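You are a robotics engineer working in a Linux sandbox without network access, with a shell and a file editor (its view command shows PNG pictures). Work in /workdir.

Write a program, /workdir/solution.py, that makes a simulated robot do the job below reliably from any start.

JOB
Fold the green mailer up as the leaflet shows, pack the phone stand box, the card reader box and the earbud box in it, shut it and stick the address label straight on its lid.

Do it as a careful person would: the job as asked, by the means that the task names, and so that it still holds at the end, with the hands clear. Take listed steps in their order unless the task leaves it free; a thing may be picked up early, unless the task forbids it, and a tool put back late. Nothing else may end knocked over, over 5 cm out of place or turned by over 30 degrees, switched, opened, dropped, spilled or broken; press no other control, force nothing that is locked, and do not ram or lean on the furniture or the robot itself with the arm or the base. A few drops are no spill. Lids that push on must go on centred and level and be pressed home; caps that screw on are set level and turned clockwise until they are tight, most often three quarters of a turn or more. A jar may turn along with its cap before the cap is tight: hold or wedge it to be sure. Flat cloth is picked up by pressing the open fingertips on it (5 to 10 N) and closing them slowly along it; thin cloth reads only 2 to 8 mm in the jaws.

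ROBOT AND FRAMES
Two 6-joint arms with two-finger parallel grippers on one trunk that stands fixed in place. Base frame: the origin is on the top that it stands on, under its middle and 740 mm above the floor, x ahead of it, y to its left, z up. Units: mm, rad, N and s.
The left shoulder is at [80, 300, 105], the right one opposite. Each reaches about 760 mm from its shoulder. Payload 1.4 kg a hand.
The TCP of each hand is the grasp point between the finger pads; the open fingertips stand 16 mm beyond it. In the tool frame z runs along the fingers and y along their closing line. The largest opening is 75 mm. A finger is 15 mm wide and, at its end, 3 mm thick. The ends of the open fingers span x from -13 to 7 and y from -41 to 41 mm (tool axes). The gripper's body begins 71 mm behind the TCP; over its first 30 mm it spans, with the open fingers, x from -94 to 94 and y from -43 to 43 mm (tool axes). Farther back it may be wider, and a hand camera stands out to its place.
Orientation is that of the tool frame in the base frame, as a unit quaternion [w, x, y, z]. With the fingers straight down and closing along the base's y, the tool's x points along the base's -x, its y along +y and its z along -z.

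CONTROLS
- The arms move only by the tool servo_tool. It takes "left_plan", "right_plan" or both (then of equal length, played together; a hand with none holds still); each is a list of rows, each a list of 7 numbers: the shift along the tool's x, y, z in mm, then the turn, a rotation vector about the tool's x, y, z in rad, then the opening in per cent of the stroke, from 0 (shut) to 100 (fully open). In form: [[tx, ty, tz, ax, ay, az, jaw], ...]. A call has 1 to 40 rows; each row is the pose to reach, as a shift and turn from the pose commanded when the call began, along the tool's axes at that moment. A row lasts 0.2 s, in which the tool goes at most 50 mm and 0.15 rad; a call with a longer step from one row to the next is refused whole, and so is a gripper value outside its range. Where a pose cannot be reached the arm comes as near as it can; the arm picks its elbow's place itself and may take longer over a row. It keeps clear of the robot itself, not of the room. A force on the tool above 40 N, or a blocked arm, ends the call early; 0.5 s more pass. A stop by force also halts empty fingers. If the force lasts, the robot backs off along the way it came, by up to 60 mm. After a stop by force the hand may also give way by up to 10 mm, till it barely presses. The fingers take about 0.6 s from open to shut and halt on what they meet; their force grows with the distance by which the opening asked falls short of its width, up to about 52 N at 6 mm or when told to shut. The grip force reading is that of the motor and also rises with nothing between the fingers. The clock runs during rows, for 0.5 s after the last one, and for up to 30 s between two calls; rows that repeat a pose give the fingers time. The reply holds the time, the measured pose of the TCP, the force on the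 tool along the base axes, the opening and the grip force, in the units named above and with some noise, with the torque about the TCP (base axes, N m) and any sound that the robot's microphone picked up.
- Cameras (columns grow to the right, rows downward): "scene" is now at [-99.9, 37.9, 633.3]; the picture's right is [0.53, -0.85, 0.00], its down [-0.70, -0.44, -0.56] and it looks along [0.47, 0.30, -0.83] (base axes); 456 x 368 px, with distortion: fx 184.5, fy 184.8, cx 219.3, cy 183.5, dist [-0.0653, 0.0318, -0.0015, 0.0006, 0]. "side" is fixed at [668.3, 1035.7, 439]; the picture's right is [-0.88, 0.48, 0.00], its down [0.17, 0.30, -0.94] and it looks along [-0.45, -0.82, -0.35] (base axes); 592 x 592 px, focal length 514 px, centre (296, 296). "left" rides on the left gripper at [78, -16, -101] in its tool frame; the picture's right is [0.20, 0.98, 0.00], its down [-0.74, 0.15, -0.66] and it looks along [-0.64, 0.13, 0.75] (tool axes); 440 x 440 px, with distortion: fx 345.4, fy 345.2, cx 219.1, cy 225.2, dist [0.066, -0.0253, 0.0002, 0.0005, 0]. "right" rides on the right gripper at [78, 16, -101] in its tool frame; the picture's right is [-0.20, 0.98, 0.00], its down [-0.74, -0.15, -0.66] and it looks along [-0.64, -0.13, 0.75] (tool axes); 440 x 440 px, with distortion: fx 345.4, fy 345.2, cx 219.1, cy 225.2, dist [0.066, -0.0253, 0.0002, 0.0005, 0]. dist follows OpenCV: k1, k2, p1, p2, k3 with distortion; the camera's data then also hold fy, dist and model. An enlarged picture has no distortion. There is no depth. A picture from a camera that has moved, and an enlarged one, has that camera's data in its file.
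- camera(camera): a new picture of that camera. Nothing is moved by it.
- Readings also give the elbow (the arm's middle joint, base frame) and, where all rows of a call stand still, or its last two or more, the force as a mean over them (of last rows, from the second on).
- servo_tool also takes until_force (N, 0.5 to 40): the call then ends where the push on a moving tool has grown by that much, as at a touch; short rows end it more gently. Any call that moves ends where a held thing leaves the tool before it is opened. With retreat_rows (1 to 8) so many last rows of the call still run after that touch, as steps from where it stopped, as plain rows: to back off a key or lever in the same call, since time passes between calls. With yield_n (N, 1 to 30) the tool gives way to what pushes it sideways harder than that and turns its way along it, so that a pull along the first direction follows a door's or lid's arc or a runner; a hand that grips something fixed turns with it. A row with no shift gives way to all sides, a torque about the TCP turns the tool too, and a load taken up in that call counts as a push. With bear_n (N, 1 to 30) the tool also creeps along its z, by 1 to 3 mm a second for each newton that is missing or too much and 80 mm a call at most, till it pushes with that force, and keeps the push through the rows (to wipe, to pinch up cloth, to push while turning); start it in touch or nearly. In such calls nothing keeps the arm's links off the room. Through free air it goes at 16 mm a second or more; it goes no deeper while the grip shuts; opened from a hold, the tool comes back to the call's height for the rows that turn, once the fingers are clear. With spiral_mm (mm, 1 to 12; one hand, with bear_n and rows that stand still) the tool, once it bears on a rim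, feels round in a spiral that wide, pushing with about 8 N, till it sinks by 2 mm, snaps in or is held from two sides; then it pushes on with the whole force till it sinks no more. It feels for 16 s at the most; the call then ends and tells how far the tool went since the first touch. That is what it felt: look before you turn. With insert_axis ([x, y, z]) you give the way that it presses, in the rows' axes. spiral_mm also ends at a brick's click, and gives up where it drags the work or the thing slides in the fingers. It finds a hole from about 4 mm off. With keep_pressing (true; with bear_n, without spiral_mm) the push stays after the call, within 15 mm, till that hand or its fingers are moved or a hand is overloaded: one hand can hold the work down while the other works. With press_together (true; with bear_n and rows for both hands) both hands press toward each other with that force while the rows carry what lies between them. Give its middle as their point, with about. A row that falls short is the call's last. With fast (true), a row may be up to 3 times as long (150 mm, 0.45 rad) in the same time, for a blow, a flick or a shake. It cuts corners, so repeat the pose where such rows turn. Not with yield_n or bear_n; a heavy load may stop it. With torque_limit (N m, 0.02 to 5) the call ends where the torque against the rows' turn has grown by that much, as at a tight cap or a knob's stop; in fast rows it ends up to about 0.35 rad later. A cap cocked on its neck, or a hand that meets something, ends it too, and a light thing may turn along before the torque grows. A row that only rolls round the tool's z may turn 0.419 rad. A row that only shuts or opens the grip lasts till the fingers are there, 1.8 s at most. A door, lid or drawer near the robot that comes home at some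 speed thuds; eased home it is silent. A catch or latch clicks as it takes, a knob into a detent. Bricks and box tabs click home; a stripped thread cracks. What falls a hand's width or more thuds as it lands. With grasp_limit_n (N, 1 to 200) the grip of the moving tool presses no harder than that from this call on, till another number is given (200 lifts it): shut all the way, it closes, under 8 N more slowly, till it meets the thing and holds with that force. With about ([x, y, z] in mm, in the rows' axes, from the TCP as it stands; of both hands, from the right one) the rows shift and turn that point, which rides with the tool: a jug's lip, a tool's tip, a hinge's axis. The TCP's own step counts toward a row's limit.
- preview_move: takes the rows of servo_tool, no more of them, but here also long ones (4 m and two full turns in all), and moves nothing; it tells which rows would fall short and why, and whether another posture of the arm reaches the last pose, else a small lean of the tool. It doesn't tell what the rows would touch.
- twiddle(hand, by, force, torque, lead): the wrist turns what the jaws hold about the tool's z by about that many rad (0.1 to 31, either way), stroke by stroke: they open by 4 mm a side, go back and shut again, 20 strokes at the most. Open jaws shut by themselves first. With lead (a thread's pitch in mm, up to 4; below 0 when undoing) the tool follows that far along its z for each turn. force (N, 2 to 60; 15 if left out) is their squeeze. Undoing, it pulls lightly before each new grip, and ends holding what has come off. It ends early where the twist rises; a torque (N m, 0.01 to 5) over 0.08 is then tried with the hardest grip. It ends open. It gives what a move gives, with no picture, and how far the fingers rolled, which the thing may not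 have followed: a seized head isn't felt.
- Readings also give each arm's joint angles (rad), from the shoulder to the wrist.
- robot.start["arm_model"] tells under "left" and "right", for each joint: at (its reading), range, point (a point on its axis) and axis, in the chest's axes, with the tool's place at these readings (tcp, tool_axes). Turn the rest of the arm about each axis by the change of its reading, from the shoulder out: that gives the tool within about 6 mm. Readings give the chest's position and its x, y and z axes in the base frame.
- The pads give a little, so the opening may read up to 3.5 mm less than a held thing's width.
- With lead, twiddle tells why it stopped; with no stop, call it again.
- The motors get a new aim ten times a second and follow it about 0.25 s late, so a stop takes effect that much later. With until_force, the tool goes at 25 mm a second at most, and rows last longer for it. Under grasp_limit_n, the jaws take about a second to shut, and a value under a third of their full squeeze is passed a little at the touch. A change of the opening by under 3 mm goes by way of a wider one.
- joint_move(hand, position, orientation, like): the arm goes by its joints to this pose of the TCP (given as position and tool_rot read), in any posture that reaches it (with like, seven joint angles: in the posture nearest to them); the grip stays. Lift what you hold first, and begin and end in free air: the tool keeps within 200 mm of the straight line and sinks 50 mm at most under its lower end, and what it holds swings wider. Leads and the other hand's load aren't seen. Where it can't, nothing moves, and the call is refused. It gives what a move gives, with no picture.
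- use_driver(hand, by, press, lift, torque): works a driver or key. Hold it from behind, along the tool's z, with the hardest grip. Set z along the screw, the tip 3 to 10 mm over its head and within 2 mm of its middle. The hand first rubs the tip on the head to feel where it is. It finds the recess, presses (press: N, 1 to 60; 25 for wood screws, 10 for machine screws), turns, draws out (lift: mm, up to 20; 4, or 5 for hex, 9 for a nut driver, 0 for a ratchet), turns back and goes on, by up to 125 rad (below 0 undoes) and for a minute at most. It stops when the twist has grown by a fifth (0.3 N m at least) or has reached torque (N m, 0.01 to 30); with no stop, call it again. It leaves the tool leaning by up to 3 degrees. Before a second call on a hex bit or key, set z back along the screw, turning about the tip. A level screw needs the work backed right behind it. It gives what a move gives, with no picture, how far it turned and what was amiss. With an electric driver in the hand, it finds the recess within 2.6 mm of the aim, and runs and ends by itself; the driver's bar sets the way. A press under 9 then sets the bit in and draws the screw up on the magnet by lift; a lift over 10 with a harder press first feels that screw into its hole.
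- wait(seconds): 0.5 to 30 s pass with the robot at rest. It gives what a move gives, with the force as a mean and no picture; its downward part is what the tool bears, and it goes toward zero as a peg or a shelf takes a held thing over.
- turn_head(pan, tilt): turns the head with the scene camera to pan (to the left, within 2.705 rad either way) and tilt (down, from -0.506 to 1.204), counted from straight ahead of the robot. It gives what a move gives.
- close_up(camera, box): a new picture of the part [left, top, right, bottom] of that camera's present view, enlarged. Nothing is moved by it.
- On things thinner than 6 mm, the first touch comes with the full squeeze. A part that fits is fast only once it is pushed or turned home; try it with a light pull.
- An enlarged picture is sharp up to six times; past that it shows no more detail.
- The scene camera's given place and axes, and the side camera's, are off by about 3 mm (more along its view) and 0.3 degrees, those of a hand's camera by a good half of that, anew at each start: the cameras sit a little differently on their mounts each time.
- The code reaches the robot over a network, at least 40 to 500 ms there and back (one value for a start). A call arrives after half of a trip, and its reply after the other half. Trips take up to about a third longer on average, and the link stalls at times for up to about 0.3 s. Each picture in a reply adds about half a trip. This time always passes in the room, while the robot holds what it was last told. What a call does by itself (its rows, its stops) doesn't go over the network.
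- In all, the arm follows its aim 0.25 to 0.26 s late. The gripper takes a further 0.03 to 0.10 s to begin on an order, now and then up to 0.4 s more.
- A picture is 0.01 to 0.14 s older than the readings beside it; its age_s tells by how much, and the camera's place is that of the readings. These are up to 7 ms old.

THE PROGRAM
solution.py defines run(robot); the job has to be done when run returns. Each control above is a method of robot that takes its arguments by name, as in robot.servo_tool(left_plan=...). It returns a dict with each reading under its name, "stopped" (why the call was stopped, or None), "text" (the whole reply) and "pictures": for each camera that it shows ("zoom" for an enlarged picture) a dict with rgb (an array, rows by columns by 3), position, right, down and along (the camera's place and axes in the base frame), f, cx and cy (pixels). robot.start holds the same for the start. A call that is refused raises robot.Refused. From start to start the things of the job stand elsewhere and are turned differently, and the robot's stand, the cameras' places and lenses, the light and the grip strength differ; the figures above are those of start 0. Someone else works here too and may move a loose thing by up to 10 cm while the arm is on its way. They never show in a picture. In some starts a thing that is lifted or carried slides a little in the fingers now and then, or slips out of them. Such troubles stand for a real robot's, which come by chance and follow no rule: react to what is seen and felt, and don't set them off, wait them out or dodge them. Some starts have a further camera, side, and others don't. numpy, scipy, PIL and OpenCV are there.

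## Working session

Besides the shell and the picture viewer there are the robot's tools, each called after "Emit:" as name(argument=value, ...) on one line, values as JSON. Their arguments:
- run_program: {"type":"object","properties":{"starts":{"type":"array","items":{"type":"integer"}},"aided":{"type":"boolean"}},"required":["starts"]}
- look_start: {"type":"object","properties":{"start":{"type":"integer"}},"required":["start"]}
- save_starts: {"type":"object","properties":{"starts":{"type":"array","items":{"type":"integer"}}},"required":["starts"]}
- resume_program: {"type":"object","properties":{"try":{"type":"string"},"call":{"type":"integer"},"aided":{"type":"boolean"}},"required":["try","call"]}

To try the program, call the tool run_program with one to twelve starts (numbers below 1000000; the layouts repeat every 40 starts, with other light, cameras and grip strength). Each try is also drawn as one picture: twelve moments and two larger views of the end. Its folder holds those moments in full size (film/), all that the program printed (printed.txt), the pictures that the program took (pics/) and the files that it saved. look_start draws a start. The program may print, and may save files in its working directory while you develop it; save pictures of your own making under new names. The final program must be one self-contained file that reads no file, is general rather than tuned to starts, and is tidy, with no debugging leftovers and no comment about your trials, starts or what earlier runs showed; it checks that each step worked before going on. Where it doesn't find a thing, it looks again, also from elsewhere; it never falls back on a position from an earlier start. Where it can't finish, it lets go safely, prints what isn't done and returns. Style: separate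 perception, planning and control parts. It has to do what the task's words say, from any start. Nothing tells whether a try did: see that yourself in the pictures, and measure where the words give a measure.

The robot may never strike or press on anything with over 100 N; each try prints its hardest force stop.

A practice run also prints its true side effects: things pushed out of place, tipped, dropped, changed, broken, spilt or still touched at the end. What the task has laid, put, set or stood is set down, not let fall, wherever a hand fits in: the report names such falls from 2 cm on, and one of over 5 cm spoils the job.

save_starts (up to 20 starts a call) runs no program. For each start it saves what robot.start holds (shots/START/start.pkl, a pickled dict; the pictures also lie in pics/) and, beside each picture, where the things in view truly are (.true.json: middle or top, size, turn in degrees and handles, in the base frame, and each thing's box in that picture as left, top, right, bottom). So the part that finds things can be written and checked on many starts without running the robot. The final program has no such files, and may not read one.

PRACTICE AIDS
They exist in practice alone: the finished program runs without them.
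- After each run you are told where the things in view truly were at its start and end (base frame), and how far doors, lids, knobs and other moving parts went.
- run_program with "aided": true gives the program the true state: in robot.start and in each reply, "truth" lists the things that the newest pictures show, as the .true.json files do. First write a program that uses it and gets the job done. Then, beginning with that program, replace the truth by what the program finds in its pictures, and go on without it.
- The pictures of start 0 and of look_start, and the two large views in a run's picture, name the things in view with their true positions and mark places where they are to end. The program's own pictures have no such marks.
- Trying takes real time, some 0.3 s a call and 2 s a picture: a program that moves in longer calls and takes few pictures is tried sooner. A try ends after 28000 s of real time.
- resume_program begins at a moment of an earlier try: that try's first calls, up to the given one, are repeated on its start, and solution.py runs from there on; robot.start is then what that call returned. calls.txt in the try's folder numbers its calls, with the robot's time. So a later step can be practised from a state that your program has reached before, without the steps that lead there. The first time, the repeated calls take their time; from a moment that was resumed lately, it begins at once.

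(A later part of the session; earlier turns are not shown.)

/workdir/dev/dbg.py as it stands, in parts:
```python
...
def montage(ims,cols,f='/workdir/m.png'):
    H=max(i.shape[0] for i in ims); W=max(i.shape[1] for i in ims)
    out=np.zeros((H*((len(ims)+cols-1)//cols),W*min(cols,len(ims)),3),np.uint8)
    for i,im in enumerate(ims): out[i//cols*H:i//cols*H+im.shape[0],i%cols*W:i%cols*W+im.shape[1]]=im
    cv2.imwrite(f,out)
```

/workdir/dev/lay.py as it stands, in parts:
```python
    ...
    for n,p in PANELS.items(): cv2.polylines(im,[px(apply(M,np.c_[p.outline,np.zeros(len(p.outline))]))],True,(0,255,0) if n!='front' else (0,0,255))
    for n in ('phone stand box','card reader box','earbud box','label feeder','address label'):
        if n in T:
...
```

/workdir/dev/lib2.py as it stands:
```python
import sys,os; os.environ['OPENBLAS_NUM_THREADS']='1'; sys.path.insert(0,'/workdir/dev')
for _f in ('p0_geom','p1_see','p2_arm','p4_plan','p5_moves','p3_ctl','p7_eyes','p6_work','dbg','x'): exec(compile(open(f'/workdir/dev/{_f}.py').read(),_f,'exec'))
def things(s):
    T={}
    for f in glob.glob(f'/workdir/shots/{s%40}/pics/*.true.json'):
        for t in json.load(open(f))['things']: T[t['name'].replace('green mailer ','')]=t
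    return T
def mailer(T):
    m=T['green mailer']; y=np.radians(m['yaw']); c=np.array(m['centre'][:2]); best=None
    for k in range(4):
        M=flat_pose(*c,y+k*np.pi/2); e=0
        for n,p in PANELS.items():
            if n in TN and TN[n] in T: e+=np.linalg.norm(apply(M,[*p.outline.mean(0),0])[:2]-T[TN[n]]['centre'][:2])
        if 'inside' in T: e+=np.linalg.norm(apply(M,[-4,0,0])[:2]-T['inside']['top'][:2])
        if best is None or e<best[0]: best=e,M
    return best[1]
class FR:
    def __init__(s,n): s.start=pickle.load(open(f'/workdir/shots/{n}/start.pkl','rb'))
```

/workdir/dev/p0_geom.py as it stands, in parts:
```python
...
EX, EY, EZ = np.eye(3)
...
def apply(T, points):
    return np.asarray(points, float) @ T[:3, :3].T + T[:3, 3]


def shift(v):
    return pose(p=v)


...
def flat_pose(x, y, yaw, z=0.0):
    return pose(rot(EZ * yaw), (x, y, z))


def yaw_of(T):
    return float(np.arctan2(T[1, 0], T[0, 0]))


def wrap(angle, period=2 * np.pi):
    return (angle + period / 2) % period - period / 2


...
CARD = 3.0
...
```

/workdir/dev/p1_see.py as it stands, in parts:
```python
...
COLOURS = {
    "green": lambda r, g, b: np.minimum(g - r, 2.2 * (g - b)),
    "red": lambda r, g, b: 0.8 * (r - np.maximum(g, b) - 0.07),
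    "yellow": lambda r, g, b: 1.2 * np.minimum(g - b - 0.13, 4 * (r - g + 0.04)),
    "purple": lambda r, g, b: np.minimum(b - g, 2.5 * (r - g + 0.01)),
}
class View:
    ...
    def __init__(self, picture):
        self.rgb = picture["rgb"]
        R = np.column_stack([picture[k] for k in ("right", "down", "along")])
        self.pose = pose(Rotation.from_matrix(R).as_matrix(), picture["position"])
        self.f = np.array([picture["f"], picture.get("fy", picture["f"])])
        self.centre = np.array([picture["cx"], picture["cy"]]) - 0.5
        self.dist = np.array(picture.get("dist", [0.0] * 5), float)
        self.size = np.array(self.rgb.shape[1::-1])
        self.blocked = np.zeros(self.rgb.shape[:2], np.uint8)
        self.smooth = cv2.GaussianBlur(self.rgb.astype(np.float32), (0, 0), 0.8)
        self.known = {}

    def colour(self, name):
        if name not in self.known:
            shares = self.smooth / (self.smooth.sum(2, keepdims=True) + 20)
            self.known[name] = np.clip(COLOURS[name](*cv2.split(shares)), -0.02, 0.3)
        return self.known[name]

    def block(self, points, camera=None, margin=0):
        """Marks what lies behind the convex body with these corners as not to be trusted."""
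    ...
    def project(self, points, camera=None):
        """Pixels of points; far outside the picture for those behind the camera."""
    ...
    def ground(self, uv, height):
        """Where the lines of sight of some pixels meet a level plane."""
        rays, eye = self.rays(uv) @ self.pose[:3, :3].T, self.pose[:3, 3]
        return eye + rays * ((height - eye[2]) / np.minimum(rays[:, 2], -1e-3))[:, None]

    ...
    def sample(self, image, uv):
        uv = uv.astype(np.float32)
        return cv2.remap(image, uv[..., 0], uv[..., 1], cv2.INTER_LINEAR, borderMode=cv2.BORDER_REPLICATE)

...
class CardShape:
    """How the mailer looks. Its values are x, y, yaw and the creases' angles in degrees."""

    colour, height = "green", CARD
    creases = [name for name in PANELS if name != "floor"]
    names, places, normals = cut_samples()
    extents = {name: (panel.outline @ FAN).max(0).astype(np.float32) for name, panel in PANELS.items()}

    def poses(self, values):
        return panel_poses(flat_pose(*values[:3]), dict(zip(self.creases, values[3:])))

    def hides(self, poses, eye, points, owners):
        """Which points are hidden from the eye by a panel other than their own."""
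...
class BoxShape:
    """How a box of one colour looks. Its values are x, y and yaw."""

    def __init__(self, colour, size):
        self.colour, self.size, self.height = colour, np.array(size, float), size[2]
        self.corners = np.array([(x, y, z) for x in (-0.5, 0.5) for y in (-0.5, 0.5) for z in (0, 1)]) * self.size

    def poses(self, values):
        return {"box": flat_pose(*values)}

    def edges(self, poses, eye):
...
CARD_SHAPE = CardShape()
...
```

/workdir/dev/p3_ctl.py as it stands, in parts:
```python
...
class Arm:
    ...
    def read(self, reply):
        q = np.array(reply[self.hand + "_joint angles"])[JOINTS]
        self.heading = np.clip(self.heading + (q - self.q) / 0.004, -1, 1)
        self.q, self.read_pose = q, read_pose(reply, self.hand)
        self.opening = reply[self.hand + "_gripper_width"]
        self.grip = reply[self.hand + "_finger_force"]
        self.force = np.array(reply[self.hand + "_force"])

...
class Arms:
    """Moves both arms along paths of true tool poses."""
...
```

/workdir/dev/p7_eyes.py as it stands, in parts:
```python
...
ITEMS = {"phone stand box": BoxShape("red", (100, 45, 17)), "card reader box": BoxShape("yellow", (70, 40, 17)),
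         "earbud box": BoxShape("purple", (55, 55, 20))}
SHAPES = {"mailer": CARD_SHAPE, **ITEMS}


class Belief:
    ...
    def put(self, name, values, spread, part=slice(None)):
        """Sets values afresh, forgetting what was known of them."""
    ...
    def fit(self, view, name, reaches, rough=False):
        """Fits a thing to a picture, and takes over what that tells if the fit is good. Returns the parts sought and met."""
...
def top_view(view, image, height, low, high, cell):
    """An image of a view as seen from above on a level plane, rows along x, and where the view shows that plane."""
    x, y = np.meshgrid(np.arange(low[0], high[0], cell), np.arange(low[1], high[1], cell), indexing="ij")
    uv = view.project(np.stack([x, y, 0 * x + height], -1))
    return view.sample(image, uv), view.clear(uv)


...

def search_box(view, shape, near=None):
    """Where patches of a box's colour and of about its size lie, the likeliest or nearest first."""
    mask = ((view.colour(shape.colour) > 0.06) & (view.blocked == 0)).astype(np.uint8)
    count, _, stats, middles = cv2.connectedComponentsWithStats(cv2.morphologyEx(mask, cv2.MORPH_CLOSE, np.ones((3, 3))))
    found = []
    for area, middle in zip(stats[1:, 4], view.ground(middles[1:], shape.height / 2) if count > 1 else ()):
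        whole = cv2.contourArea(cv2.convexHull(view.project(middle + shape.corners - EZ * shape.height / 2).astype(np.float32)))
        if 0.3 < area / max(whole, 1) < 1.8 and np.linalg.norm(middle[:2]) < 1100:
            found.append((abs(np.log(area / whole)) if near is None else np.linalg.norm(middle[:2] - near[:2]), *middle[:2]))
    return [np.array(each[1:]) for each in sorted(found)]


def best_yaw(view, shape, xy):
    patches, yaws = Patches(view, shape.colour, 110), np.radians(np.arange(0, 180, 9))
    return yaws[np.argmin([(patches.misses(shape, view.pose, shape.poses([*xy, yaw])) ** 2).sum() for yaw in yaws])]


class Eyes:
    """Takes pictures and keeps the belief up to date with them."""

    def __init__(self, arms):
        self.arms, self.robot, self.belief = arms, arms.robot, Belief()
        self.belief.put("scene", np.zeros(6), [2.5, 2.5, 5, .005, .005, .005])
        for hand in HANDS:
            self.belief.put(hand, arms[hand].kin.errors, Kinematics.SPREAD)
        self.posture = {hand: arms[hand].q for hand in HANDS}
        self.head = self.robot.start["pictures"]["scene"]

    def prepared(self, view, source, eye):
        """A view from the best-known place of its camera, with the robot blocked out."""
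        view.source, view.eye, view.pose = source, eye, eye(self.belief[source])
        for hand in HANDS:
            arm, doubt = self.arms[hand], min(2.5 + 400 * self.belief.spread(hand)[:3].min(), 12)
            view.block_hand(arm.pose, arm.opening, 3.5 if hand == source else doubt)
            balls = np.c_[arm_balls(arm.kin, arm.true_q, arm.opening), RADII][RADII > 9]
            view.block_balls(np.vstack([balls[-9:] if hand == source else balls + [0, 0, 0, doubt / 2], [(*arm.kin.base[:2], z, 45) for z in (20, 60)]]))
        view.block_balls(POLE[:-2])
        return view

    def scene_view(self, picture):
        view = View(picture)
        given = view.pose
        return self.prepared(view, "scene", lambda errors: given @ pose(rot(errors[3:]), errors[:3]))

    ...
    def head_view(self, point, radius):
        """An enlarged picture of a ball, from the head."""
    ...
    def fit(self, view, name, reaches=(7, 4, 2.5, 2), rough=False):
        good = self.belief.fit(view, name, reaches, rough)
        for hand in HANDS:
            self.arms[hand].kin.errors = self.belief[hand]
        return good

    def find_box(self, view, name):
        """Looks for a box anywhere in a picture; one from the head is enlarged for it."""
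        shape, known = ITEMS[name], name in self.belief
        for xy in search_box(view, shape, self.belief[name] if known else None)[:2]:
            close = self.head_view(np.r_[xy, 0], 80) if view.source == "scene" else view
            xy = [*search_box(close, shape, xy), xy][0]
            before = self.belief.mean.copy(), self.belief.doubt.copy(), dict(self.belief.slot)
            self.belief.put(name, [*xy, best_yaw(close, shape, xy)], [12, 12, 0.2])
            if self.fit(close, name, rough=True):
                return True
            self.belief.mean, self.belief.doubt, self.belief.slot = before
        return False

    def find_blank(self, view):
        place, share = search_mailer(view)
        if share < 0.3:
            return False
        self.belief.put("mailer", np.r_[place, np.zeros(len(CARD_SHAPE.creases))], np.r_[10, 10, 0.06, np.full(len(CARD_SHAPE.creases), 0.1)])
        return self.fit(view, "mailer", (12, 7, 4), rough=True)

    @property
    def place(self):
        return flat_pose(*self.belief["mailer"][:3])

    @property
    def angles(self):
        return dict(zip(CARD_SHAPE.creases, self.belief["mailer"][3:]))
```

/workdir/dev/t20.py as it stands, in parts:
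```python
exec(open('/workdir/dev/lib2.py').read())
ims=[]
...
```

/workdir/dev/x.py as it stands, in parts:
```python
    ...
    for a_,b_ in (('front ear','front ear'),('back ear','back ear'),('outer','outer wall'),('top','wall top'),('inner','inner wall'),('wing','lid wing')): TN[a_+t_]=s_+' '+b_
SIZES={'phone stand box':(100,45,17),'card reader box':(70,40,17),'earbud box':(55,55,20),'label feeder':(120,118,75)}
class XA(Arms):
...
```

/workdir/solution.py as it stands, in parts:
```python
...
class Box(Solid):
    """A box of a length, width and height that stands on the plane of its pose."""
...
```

```bash
cd /workdir; python3 - <<'E'
s=open('/workdir/dev/p1_see.py').read()
s=s.replace('''        if name not in self.known:
            shares = self.smooth / (self.smooth.sum(2, keepdims=True) + 20)
            self.known[name] = np.clip(COLOURS[name](*cv2.split(shares)), -0.02, 0.3)
        return self.known[name]
''','''        if name not in self.known:
            blue = self.smooth[..., 2]
            lean = COLOURS[name](*cv2.split(self.shares)) if name in COLOURS else 0.7 * (blue / np.percentile(blue, 99.7) - 0.68)
            self.known[name] = np.clip(lean, -0.02, 0.3)
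        return self.known[name]
''')
s=s.replace('''        self.known = {}
''','''        self.shares = self.smooth / (self.smooth.sum(2, keepdims=True) + 20)
        self.known = {}
''')
s=s.replace('''    def colour(self, name):
''','''    def colour(self, name):
        """How far each pixel leans to one of the colours, or to white."""
''')
s=s.replace('''    def __init__(self, colour, size):
        self.colour, self.size, self.height = colour, np.array(size, float), size[2]
        self.corners = np.array([(x, y, z) for x in (-0.5, 0.5) for y in (-0.5, 0.5) for z in (0, 1)]) * self.size

    def poses(self, values):
        return {"box": flat_pose(*values)}
''','''    def __init__(self, colour, size, foot=0.0):
        self.colour, self.size, self.foot = colour, np.array(size, float), foot
        self.corners = np.array([(x, y, z) for x in (-0.5, 0.5) for y in (-0.5, 0.5) for z in (0, 1)]) * self.size

    def poses(self, values):
        return {"box": flat_pose(*values, self.foot)}
''')
s=s.replace('''    colour, height = "green", CARD
''','''    colour = "green"
''')
open('/workdir/dev/p1_see.py','w').write(s)
s=open('/workdir/dev/p7_eyes.py').read()
s=s.replace('''SHAPES = {"mailer": CARD_SHAPE, **ITEMS}
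''','''FEEDER = (120, 118, 75)
LABEL = BoxShape("white", (100, 92, 0.2), FEEDER[2])
LABEL_AHEAD = 37.0  # how far the label's middle lies from the feeder's, along the label's y
SHAPES = {"mailer": CARD_SHAPE, "label": LABEL, **ITEMS}
''')
a=s.index('def search_box'); b=s.index('def best_yaw')
s=s[:a]+'''def search_box(view, shape, near=None):
    """Where patches of a box's colour and of about its size lie, the likeliest or nearest first."""
    mask = ((view.colour(shape.colour) > 0.06) & (view.blocked == 0)).astype(np.uint8)
    count, _, stats, middles = cv2.connectedComponentsWithStats(cv2.morphologyEx(mask, cv2.MORPH_CLOSE, np.ones((3, 3))))
    found, half = [], shape.size[2] / 2
    for area, middle in zip(stats[1:, 4], view.ground(middles[1:], shape.foot + half) if count > 1 else ()):
        whole = cv2.contourArea(cv2.convexHull(view.project(middle + shape.corners - EZ * half).astype(np.float32)))
        if 0.3 < area / max(whole, 1) < 1.8 and np.linalg.norm(middle[:2]) < 1100:
            found.append((abs(np.log(area / whole)) if near is None else np.linalg.norm(middle[:2] - near[:2]), *middle[:2]))
    return [np.array(each[1:]) for each in sorted(found)]


def feeder_side(view, xy, yaw):
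    """The label's yaw that has the dark top of its feeder behind it, and how much darker that is than the label."""
    def light(place, x, y):
        uv = view.project(apply(place, np.c_[np.repeat(x, len(y)), np.tile(y, len(x)), np.zeros(len(x) * len(y))]))[None]
        return np.median(view.sample(view.smooth.sum(2), uv)[view.clear(uv)]) if view.clear(uv).mean() > 0.3 else 765

    across = np.linspace(-40, 40, 9)
    yaws = yaw + np.arange(4) * np.pi / 2
    dark = [light(flat_pose(*xy, a, FEEDER[2]), across, np.linspace(-88, -58, 4)) for a in yaws]
    return wrap(yaws[np.argmin(dark)]), min(dark) / light(flat_pose(*xy, yaw, FEEDER[2]), across, across)


class Ground:
    """A map of where bare table has been seen."""

    CELL, LOW, HIGH = 8.0, np.array([-600.0, -1000.0]), np.array([1000.0, 1000.0])

    def __init__(self, view, place):
        """Learns the table's colour from beside the blank."""
        uv = view.project(apply(place, [(x, y, 0) for x in np.arange(-300, 100, 10) for y in np.arange(-260, 261, 10)]))[None]
        shares = view.sample(view.shares, uv)[view.clear(uv) & (view.sample(view.colour("green"), uv) < 0)]
        self.tint = np.median(shares - shares[:, 1:2], 0)
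        self.bare = np.zeros(np.ceil((self.HIGH - self.LOW) / self.CELL).astype(int), bool)

    def add(self, view):
        off = np.linalg.norm(view.shares - view.shares[..., 1:2] - self.tint, axis=2).astype(np.float32)
        off, clear = top_view(view, off, 0, self.LOW, self.HIGH, self.CELL)
        self.bare |= cv2.morphologyEx((clear & (off < 0.035)).astype(np.uint8), cv2.MORPH_OPEN, np.ones((3, 3))) > 0

    def cells(self, xy):
        return np.clip(np.round((np.asarray(xy)[..., :2] - self.LOW) / self.CELL).astype(int), 0, np.array(self.bare.shape) - 1)

    def room_at(self, xy):
        """How far bare table reaches all round some points."""
        distance = cv2.distanceTransform(self.bare.astype(np.uint8), cv2.DIST_L2, 3) * self.CELL
        return distance[tuple(np.moveaxis(self.cells(xy), -1, 0))]


'''+s[b:]
s=s.replace('''        shape, known = ITEMS[name], name in self.belief
        for xy in search_box(view, shape, self.belief[name] if known else None)[:2]:
            close = self.head_view(np.r_[xy, 0], 80) if view.source == "scene" else view
            xy = [*search_box(close, shape, xy), xy][0]
            before = self.belief.mean.copy(), self.belief.doubt.copy(), dict(self.belief.slot)
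            self.belief.put(name, [*xy, best_yaw(close, shape, xy)], [12, 12, 0.2])
            if self.fit(close, name, rough=True):
                return True
''','''        shape, known = SHAPES[name], name in self.belief
        for xy in search_box(view, shape, self.belief[name] if known else None)[:3]:
            if shape is LABEL and feeder_side(view, xy, best_yaw(view, shape, xy))[1] > 0.55:
                continue
            close = self.head_view(np.r_[xy, shape.foot], 0.5 * shape.size[0] + 50) if view.source == "scene" else view
            xy = [*search_box(close, shape, xy), xy][0]
            yaw = best_yaw(close, shape, xy)
            before = self.belief.mean.copy(), self.belief.doubt.copy(), dict(self.belief.slot)
            self.belief.put(name, [*xy, feeder_side(close, xy, yaw)[0] if shape is LABEL else yaw], [12, 12, 0.2])
            if self.fit(close, name, rough=shape is not LABEL):
                return True
''')
s=s.replace('''        self.belief.put("mailer", np.r_[place, np.zeros(len(CARD_SHAPE.creases))], np.r_[10, 10, 0.06, np.full(len(CARD_SHAPE.creases), 0.1)])
        return self.fit(view, "mailer", (12, 7, 4), rough=True)
''','''        self.belief.put("mailer", np.r_[place, np.zeros(len(CARD_SHAPE.creases))], np.r_[10, 10, 0.06, np.full(len(CARD_SHAPE.creases), 0.1)])
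        self.ground = Ground(view, self.place)
        self.ground.add(view)
        return self.fit(self.head_view(apply(self.place, (-60, 0, 0)), 240), "mailer", (12, 7, 4, 3))

    def solids(self):
        """The loose things that have been found."""
        found = {name: Box(shape.poses(self.belief[name])["box"], shape.size) for name, shape in ITEMS.items() if name in self.belief}
        if "label" in self.belief:
            place = flat_pose(*self.belief["label"])
            found["feeder"] = Box(place @ shift(-LABEL_AHEAD * EY), FEEDER)
            found["label"] = Box(place @ shift((LABEL.foot - 2) * EZ), (*LABEL.size[:2], 4))
        return found
''')
open('/workdir/dev/p7_eyes.py','w').write(s)
E
cat > dev/t21.py <<'E'
exec(open('/workdir/dev/lib2.py').read())
ims=[]
Eyes.head_view=lambda s,p,r:s.scene_view(s.head)
for s in range(40):
    A=Arms(FR(s)); E=Eyes(A); T=things(s); M=mailer(T); t=time.time()
    v=E.scene_view(E.head); E.belief.put('mailer',np.r_[M[:2,3],yaw_of(M),np.zeros(16)],np.ones(19)); E.ground=Ground(v,M); E.ground.add(v)
    ok=E.find_box(v,'label'); L=T.get('address label')
    print(s,ok,len(search_box(v,LABEL)),(np.round(E.belief['label'][:2]-L['centre'][:2]),round(wrap(np.degrees(E.belief['label'][2])-L['yaw'],180)),np.round(E.solids()['feeder'].middle[:2]-T['label feeder']['centre'][:2]) if 'label feeder' in T else '') if ok and L else '',end=' ; ')
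    if s in(0,1,4,5,7,13,26,39):
        a=top_view(v,v.rgb,0,Ground.LOW,Ground.HIGH,8.)[0][:,:,::-1].copy(); b=a.copy(); b[E.ground.bare]=(0,200,255); ims+= [a[::-1,::-1].copy(),b[::-1,::-1].copy()]
montage(ims,4)
E
python3 dev/t21.py
```

```text
0 True 2 (array([3., 6.]), -82, '') ; 1 True 3 (array([5., 3.]), -84, '') ; 2 False 2  ; 3 True 1 (array([-6., -3.]), 89, '') ; 4 True 1 (array([0., 1.]), -1, array([0., 2.])) ; 5 True 1 (array([ 2., -3.]), -1, array([ 1., -3.])) ; 6 True 1 (array([5., 1.]), 0, array([5., 1.])) ; 7 False 3  ; 8 True 1 (array([-5., -3.]), 89, '') ; 9 True 1 (array([-7., -4.]), 90, '') ; 10 True 1 (array([-5.,  0.]), 90, '') ; 11 False 1  ; 12 True 2 (array([-7., -5.]), 89, '') ; 13 True 1 (array([ 0., -1.]), -1, '') ; 14 True 2 (array([ -9., -14.]), 90, '') ; 15 False 0  ; 16 False 2  ; 17 True 1 (array([1., 4.]), 0, '') ; 18 False 0  ; 19 True 1 (array([-5., -1.]), -90, '') ; 20 True 2 (array([-5., -8.]), 90, '') ; 21 False 1  ; 22 True 1 (array([-5., -1.]), 89, '') ; 23 False 1  ; 24 True 2 (array([-7., -6.]), 89, '') ; 25 True 1 (array([-3.,  4.]), -1, '') ; 26 False 2  ; 27 True 2 (array([-9., -6.]), -89, '') ; 28 True 1 (array([-5., -5.]), 89, '') ; 29 False 1  ; 30 False 1  ; 31 True 2 (array([-4., -0.]), 90, '') ; 32 True 1 (array([-2.,  9.]), 0, '') ; 33 False 1  ; 34 False 4  ; 35 True 2 (array([-5., -3.]), -85, '') ; 36 True 1 (array([2., 3.]), 0, '') ; 37 True 1 (array([ 4., -4.]), 0, array([ 4., -4.])) ; 38 False 2  ; 39 False 2  ; 
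```

View /workdir/m.png

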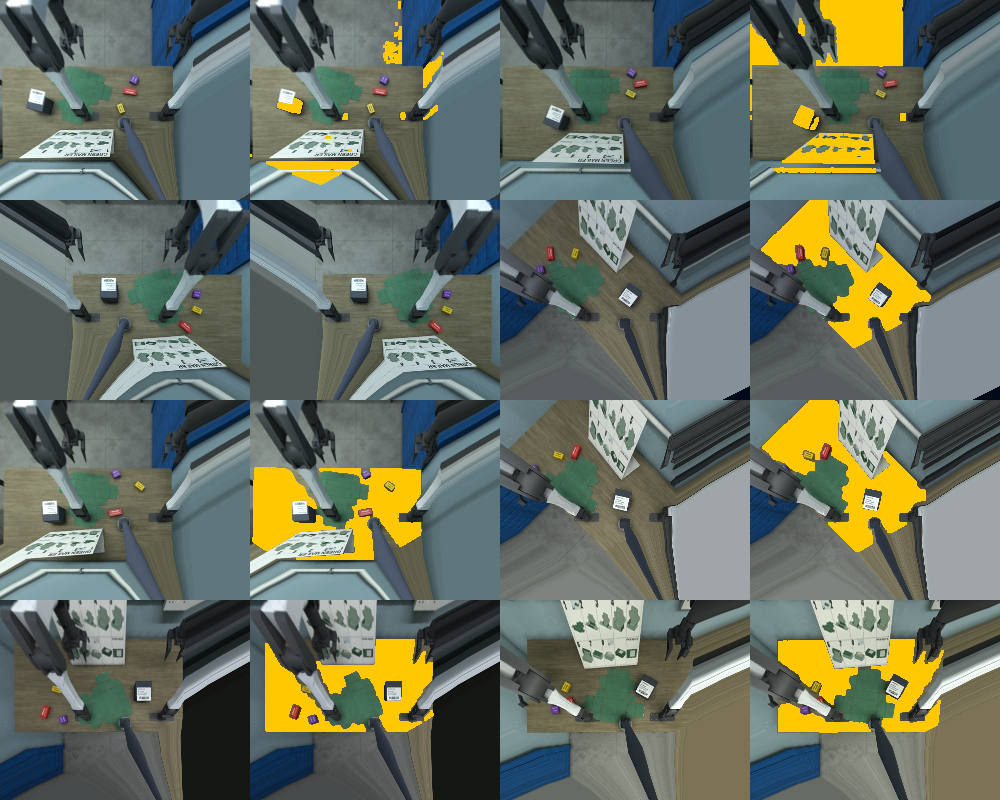

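```bash
cd /workdir; python3 - <<'E'
s=open('/workdir/dev/p7_eyes.py').read()
a=s.index('def feeder_side'); b=s.index('class Ground')
s=s[:a]+'''def feeder_side(view, xy, yaw):
    """The label's yaw at which its feeder best covers the dark grey round it, and what share of the feeder is that grey."""
    def patch(shape, T):
        mask = np.zeros_like(view.blocked)
        cv2.fillConvexPoly(mask, cv2.convexHull(view.project(apply(T, shape.corners)).astype(np.int32)), 1)
        return (mask > 0) & (view.blocked == 0)

    label = patch(LABEL, LABEL.poses([*xy, yaw])["box"])
    if not label.any():
        return yaw, 0.0
    light = view.smooth.sum(2)
    dark = (light < 0.5 * np.percentile(light[label], 90)) & (view.shares[..., 2] > view.shares[..., 0] - 0.01) & (view.colour("green") < 0.04)
    yaws = yaw + np.arange(4) * np.pi / 2
    bodies = [patch(BoxShape(None, FEEDER), flat_pose(*xy, a) @ shift(-LABEL_AHEAD * EY)) & ~label for a in yaws]
    best = np.argmax([(2 * dark[body] - 1).sum() for body in bodies])
    return wrap(yaws[best]), dark[bodies[best]].sum() / max(bodies[best].sum(), 1)


'''+s[b:]
s=s.replace("best_yaw(view, shape, xy))[1] > 0.55:","best_yaw(view, shape, xy))[1] < 0.5:")
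s=s.replace('(view.sample(view.colour("green"), uv) < 0)]','(view.sample(view.colour("green"), uv) < 0.03) & (view.sample(view.shares[..., 0] - view.shares[..., 2], uv) > 0.03)]')
open('/workdir/dev/p7_eyes.py','w').write(s)
E
sed -i 's/np.round(E.belief\[.label.\]\[:2\]-L\[.centre.\]\[:2\]),round/int(np.linalg.norm(E.belief["label"][:2]-L["centre"][:2])),round/; s/,np.round(E.solids()\[.feeder.\].middle\[:2\]-T\[.label feeder.\]\[.centre.\]\[:2\]) if/,int(np.linalg.norm(E.solids()["feeder"].middle[:2]-T["label feeder"]["centre"][:2])) if/; s/end=. ; ./E.ground.bare.sum()\/\/100,end=" ; "/' dev/t21.py; python3 dev/t21.py
```

```text
0 True 2 (8, 1, '') 84 ; 1 True 3 (7, -1, '') 88 ; 2 True 2 (11, -1, '') 74 ; 3 True 1 (2, -1, '') 59 ; 4 True 1 (1, -1, 1) 74 ; 5 True 1 (3, -1, 3) 76 ; 6 True 1 (5, 0, 5) 69 ; 7 True 3 (6, 0, '') 82 ; 8 True 1 (5, 0, '') 82 ; 9 True 1 (4, 0, '') 66 ; 10 True 1 (3, 0, '') 70 ; 11 True 1 (2, 0, '') 71 ; 12 True 2 (3, -1, '') 81 ; 13 True 1 (1, -1, '') 80 ; 14 True 2 (2, -2, '') 79 ; 15 False 0  66 ; 16 True 2 (4, 0, 4) 75 ; 17 True 1 (4, 0, '') 75 ; 18 False 0  54 ; 19 True 1 (7, 0, '') 67 ; 20 True 2 (2, -1, '') 76 ; 21 True 1 (6, -1, '') 67 ; 22 True 1 (5, -1, '') 78 ; 23 False 1  60 ; 24 True 2 (1, -1, '') 76 ; 25 True 1 (4, -1, '') 74 ; 26 True 2 (4, 1, 3) 77 ; 27 True 2 (1, -1, '') 73 ; 28 True 1 (3, -1, '') 67 ; 29 False 1  65 ; 30 True 1 (11, 0, '') 66 ; 31 True 2 (5, 0, '') 71 ; 32 True 1 (9, 0, '') 72 ; 33 True 1 (5, 0, 5) 75 ; 34 True 4 (0, 0, 0) 70 ; 35 True 2 (3, 0, '') 73 ; 36 True 1 (3, 0, '') 69 ; 37 True 1 (5, 0, 5) 83 ; 38 True 2 (1, 0, '') 72 ; 39 True 2 (11, -1, 10) 72 ; 
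```

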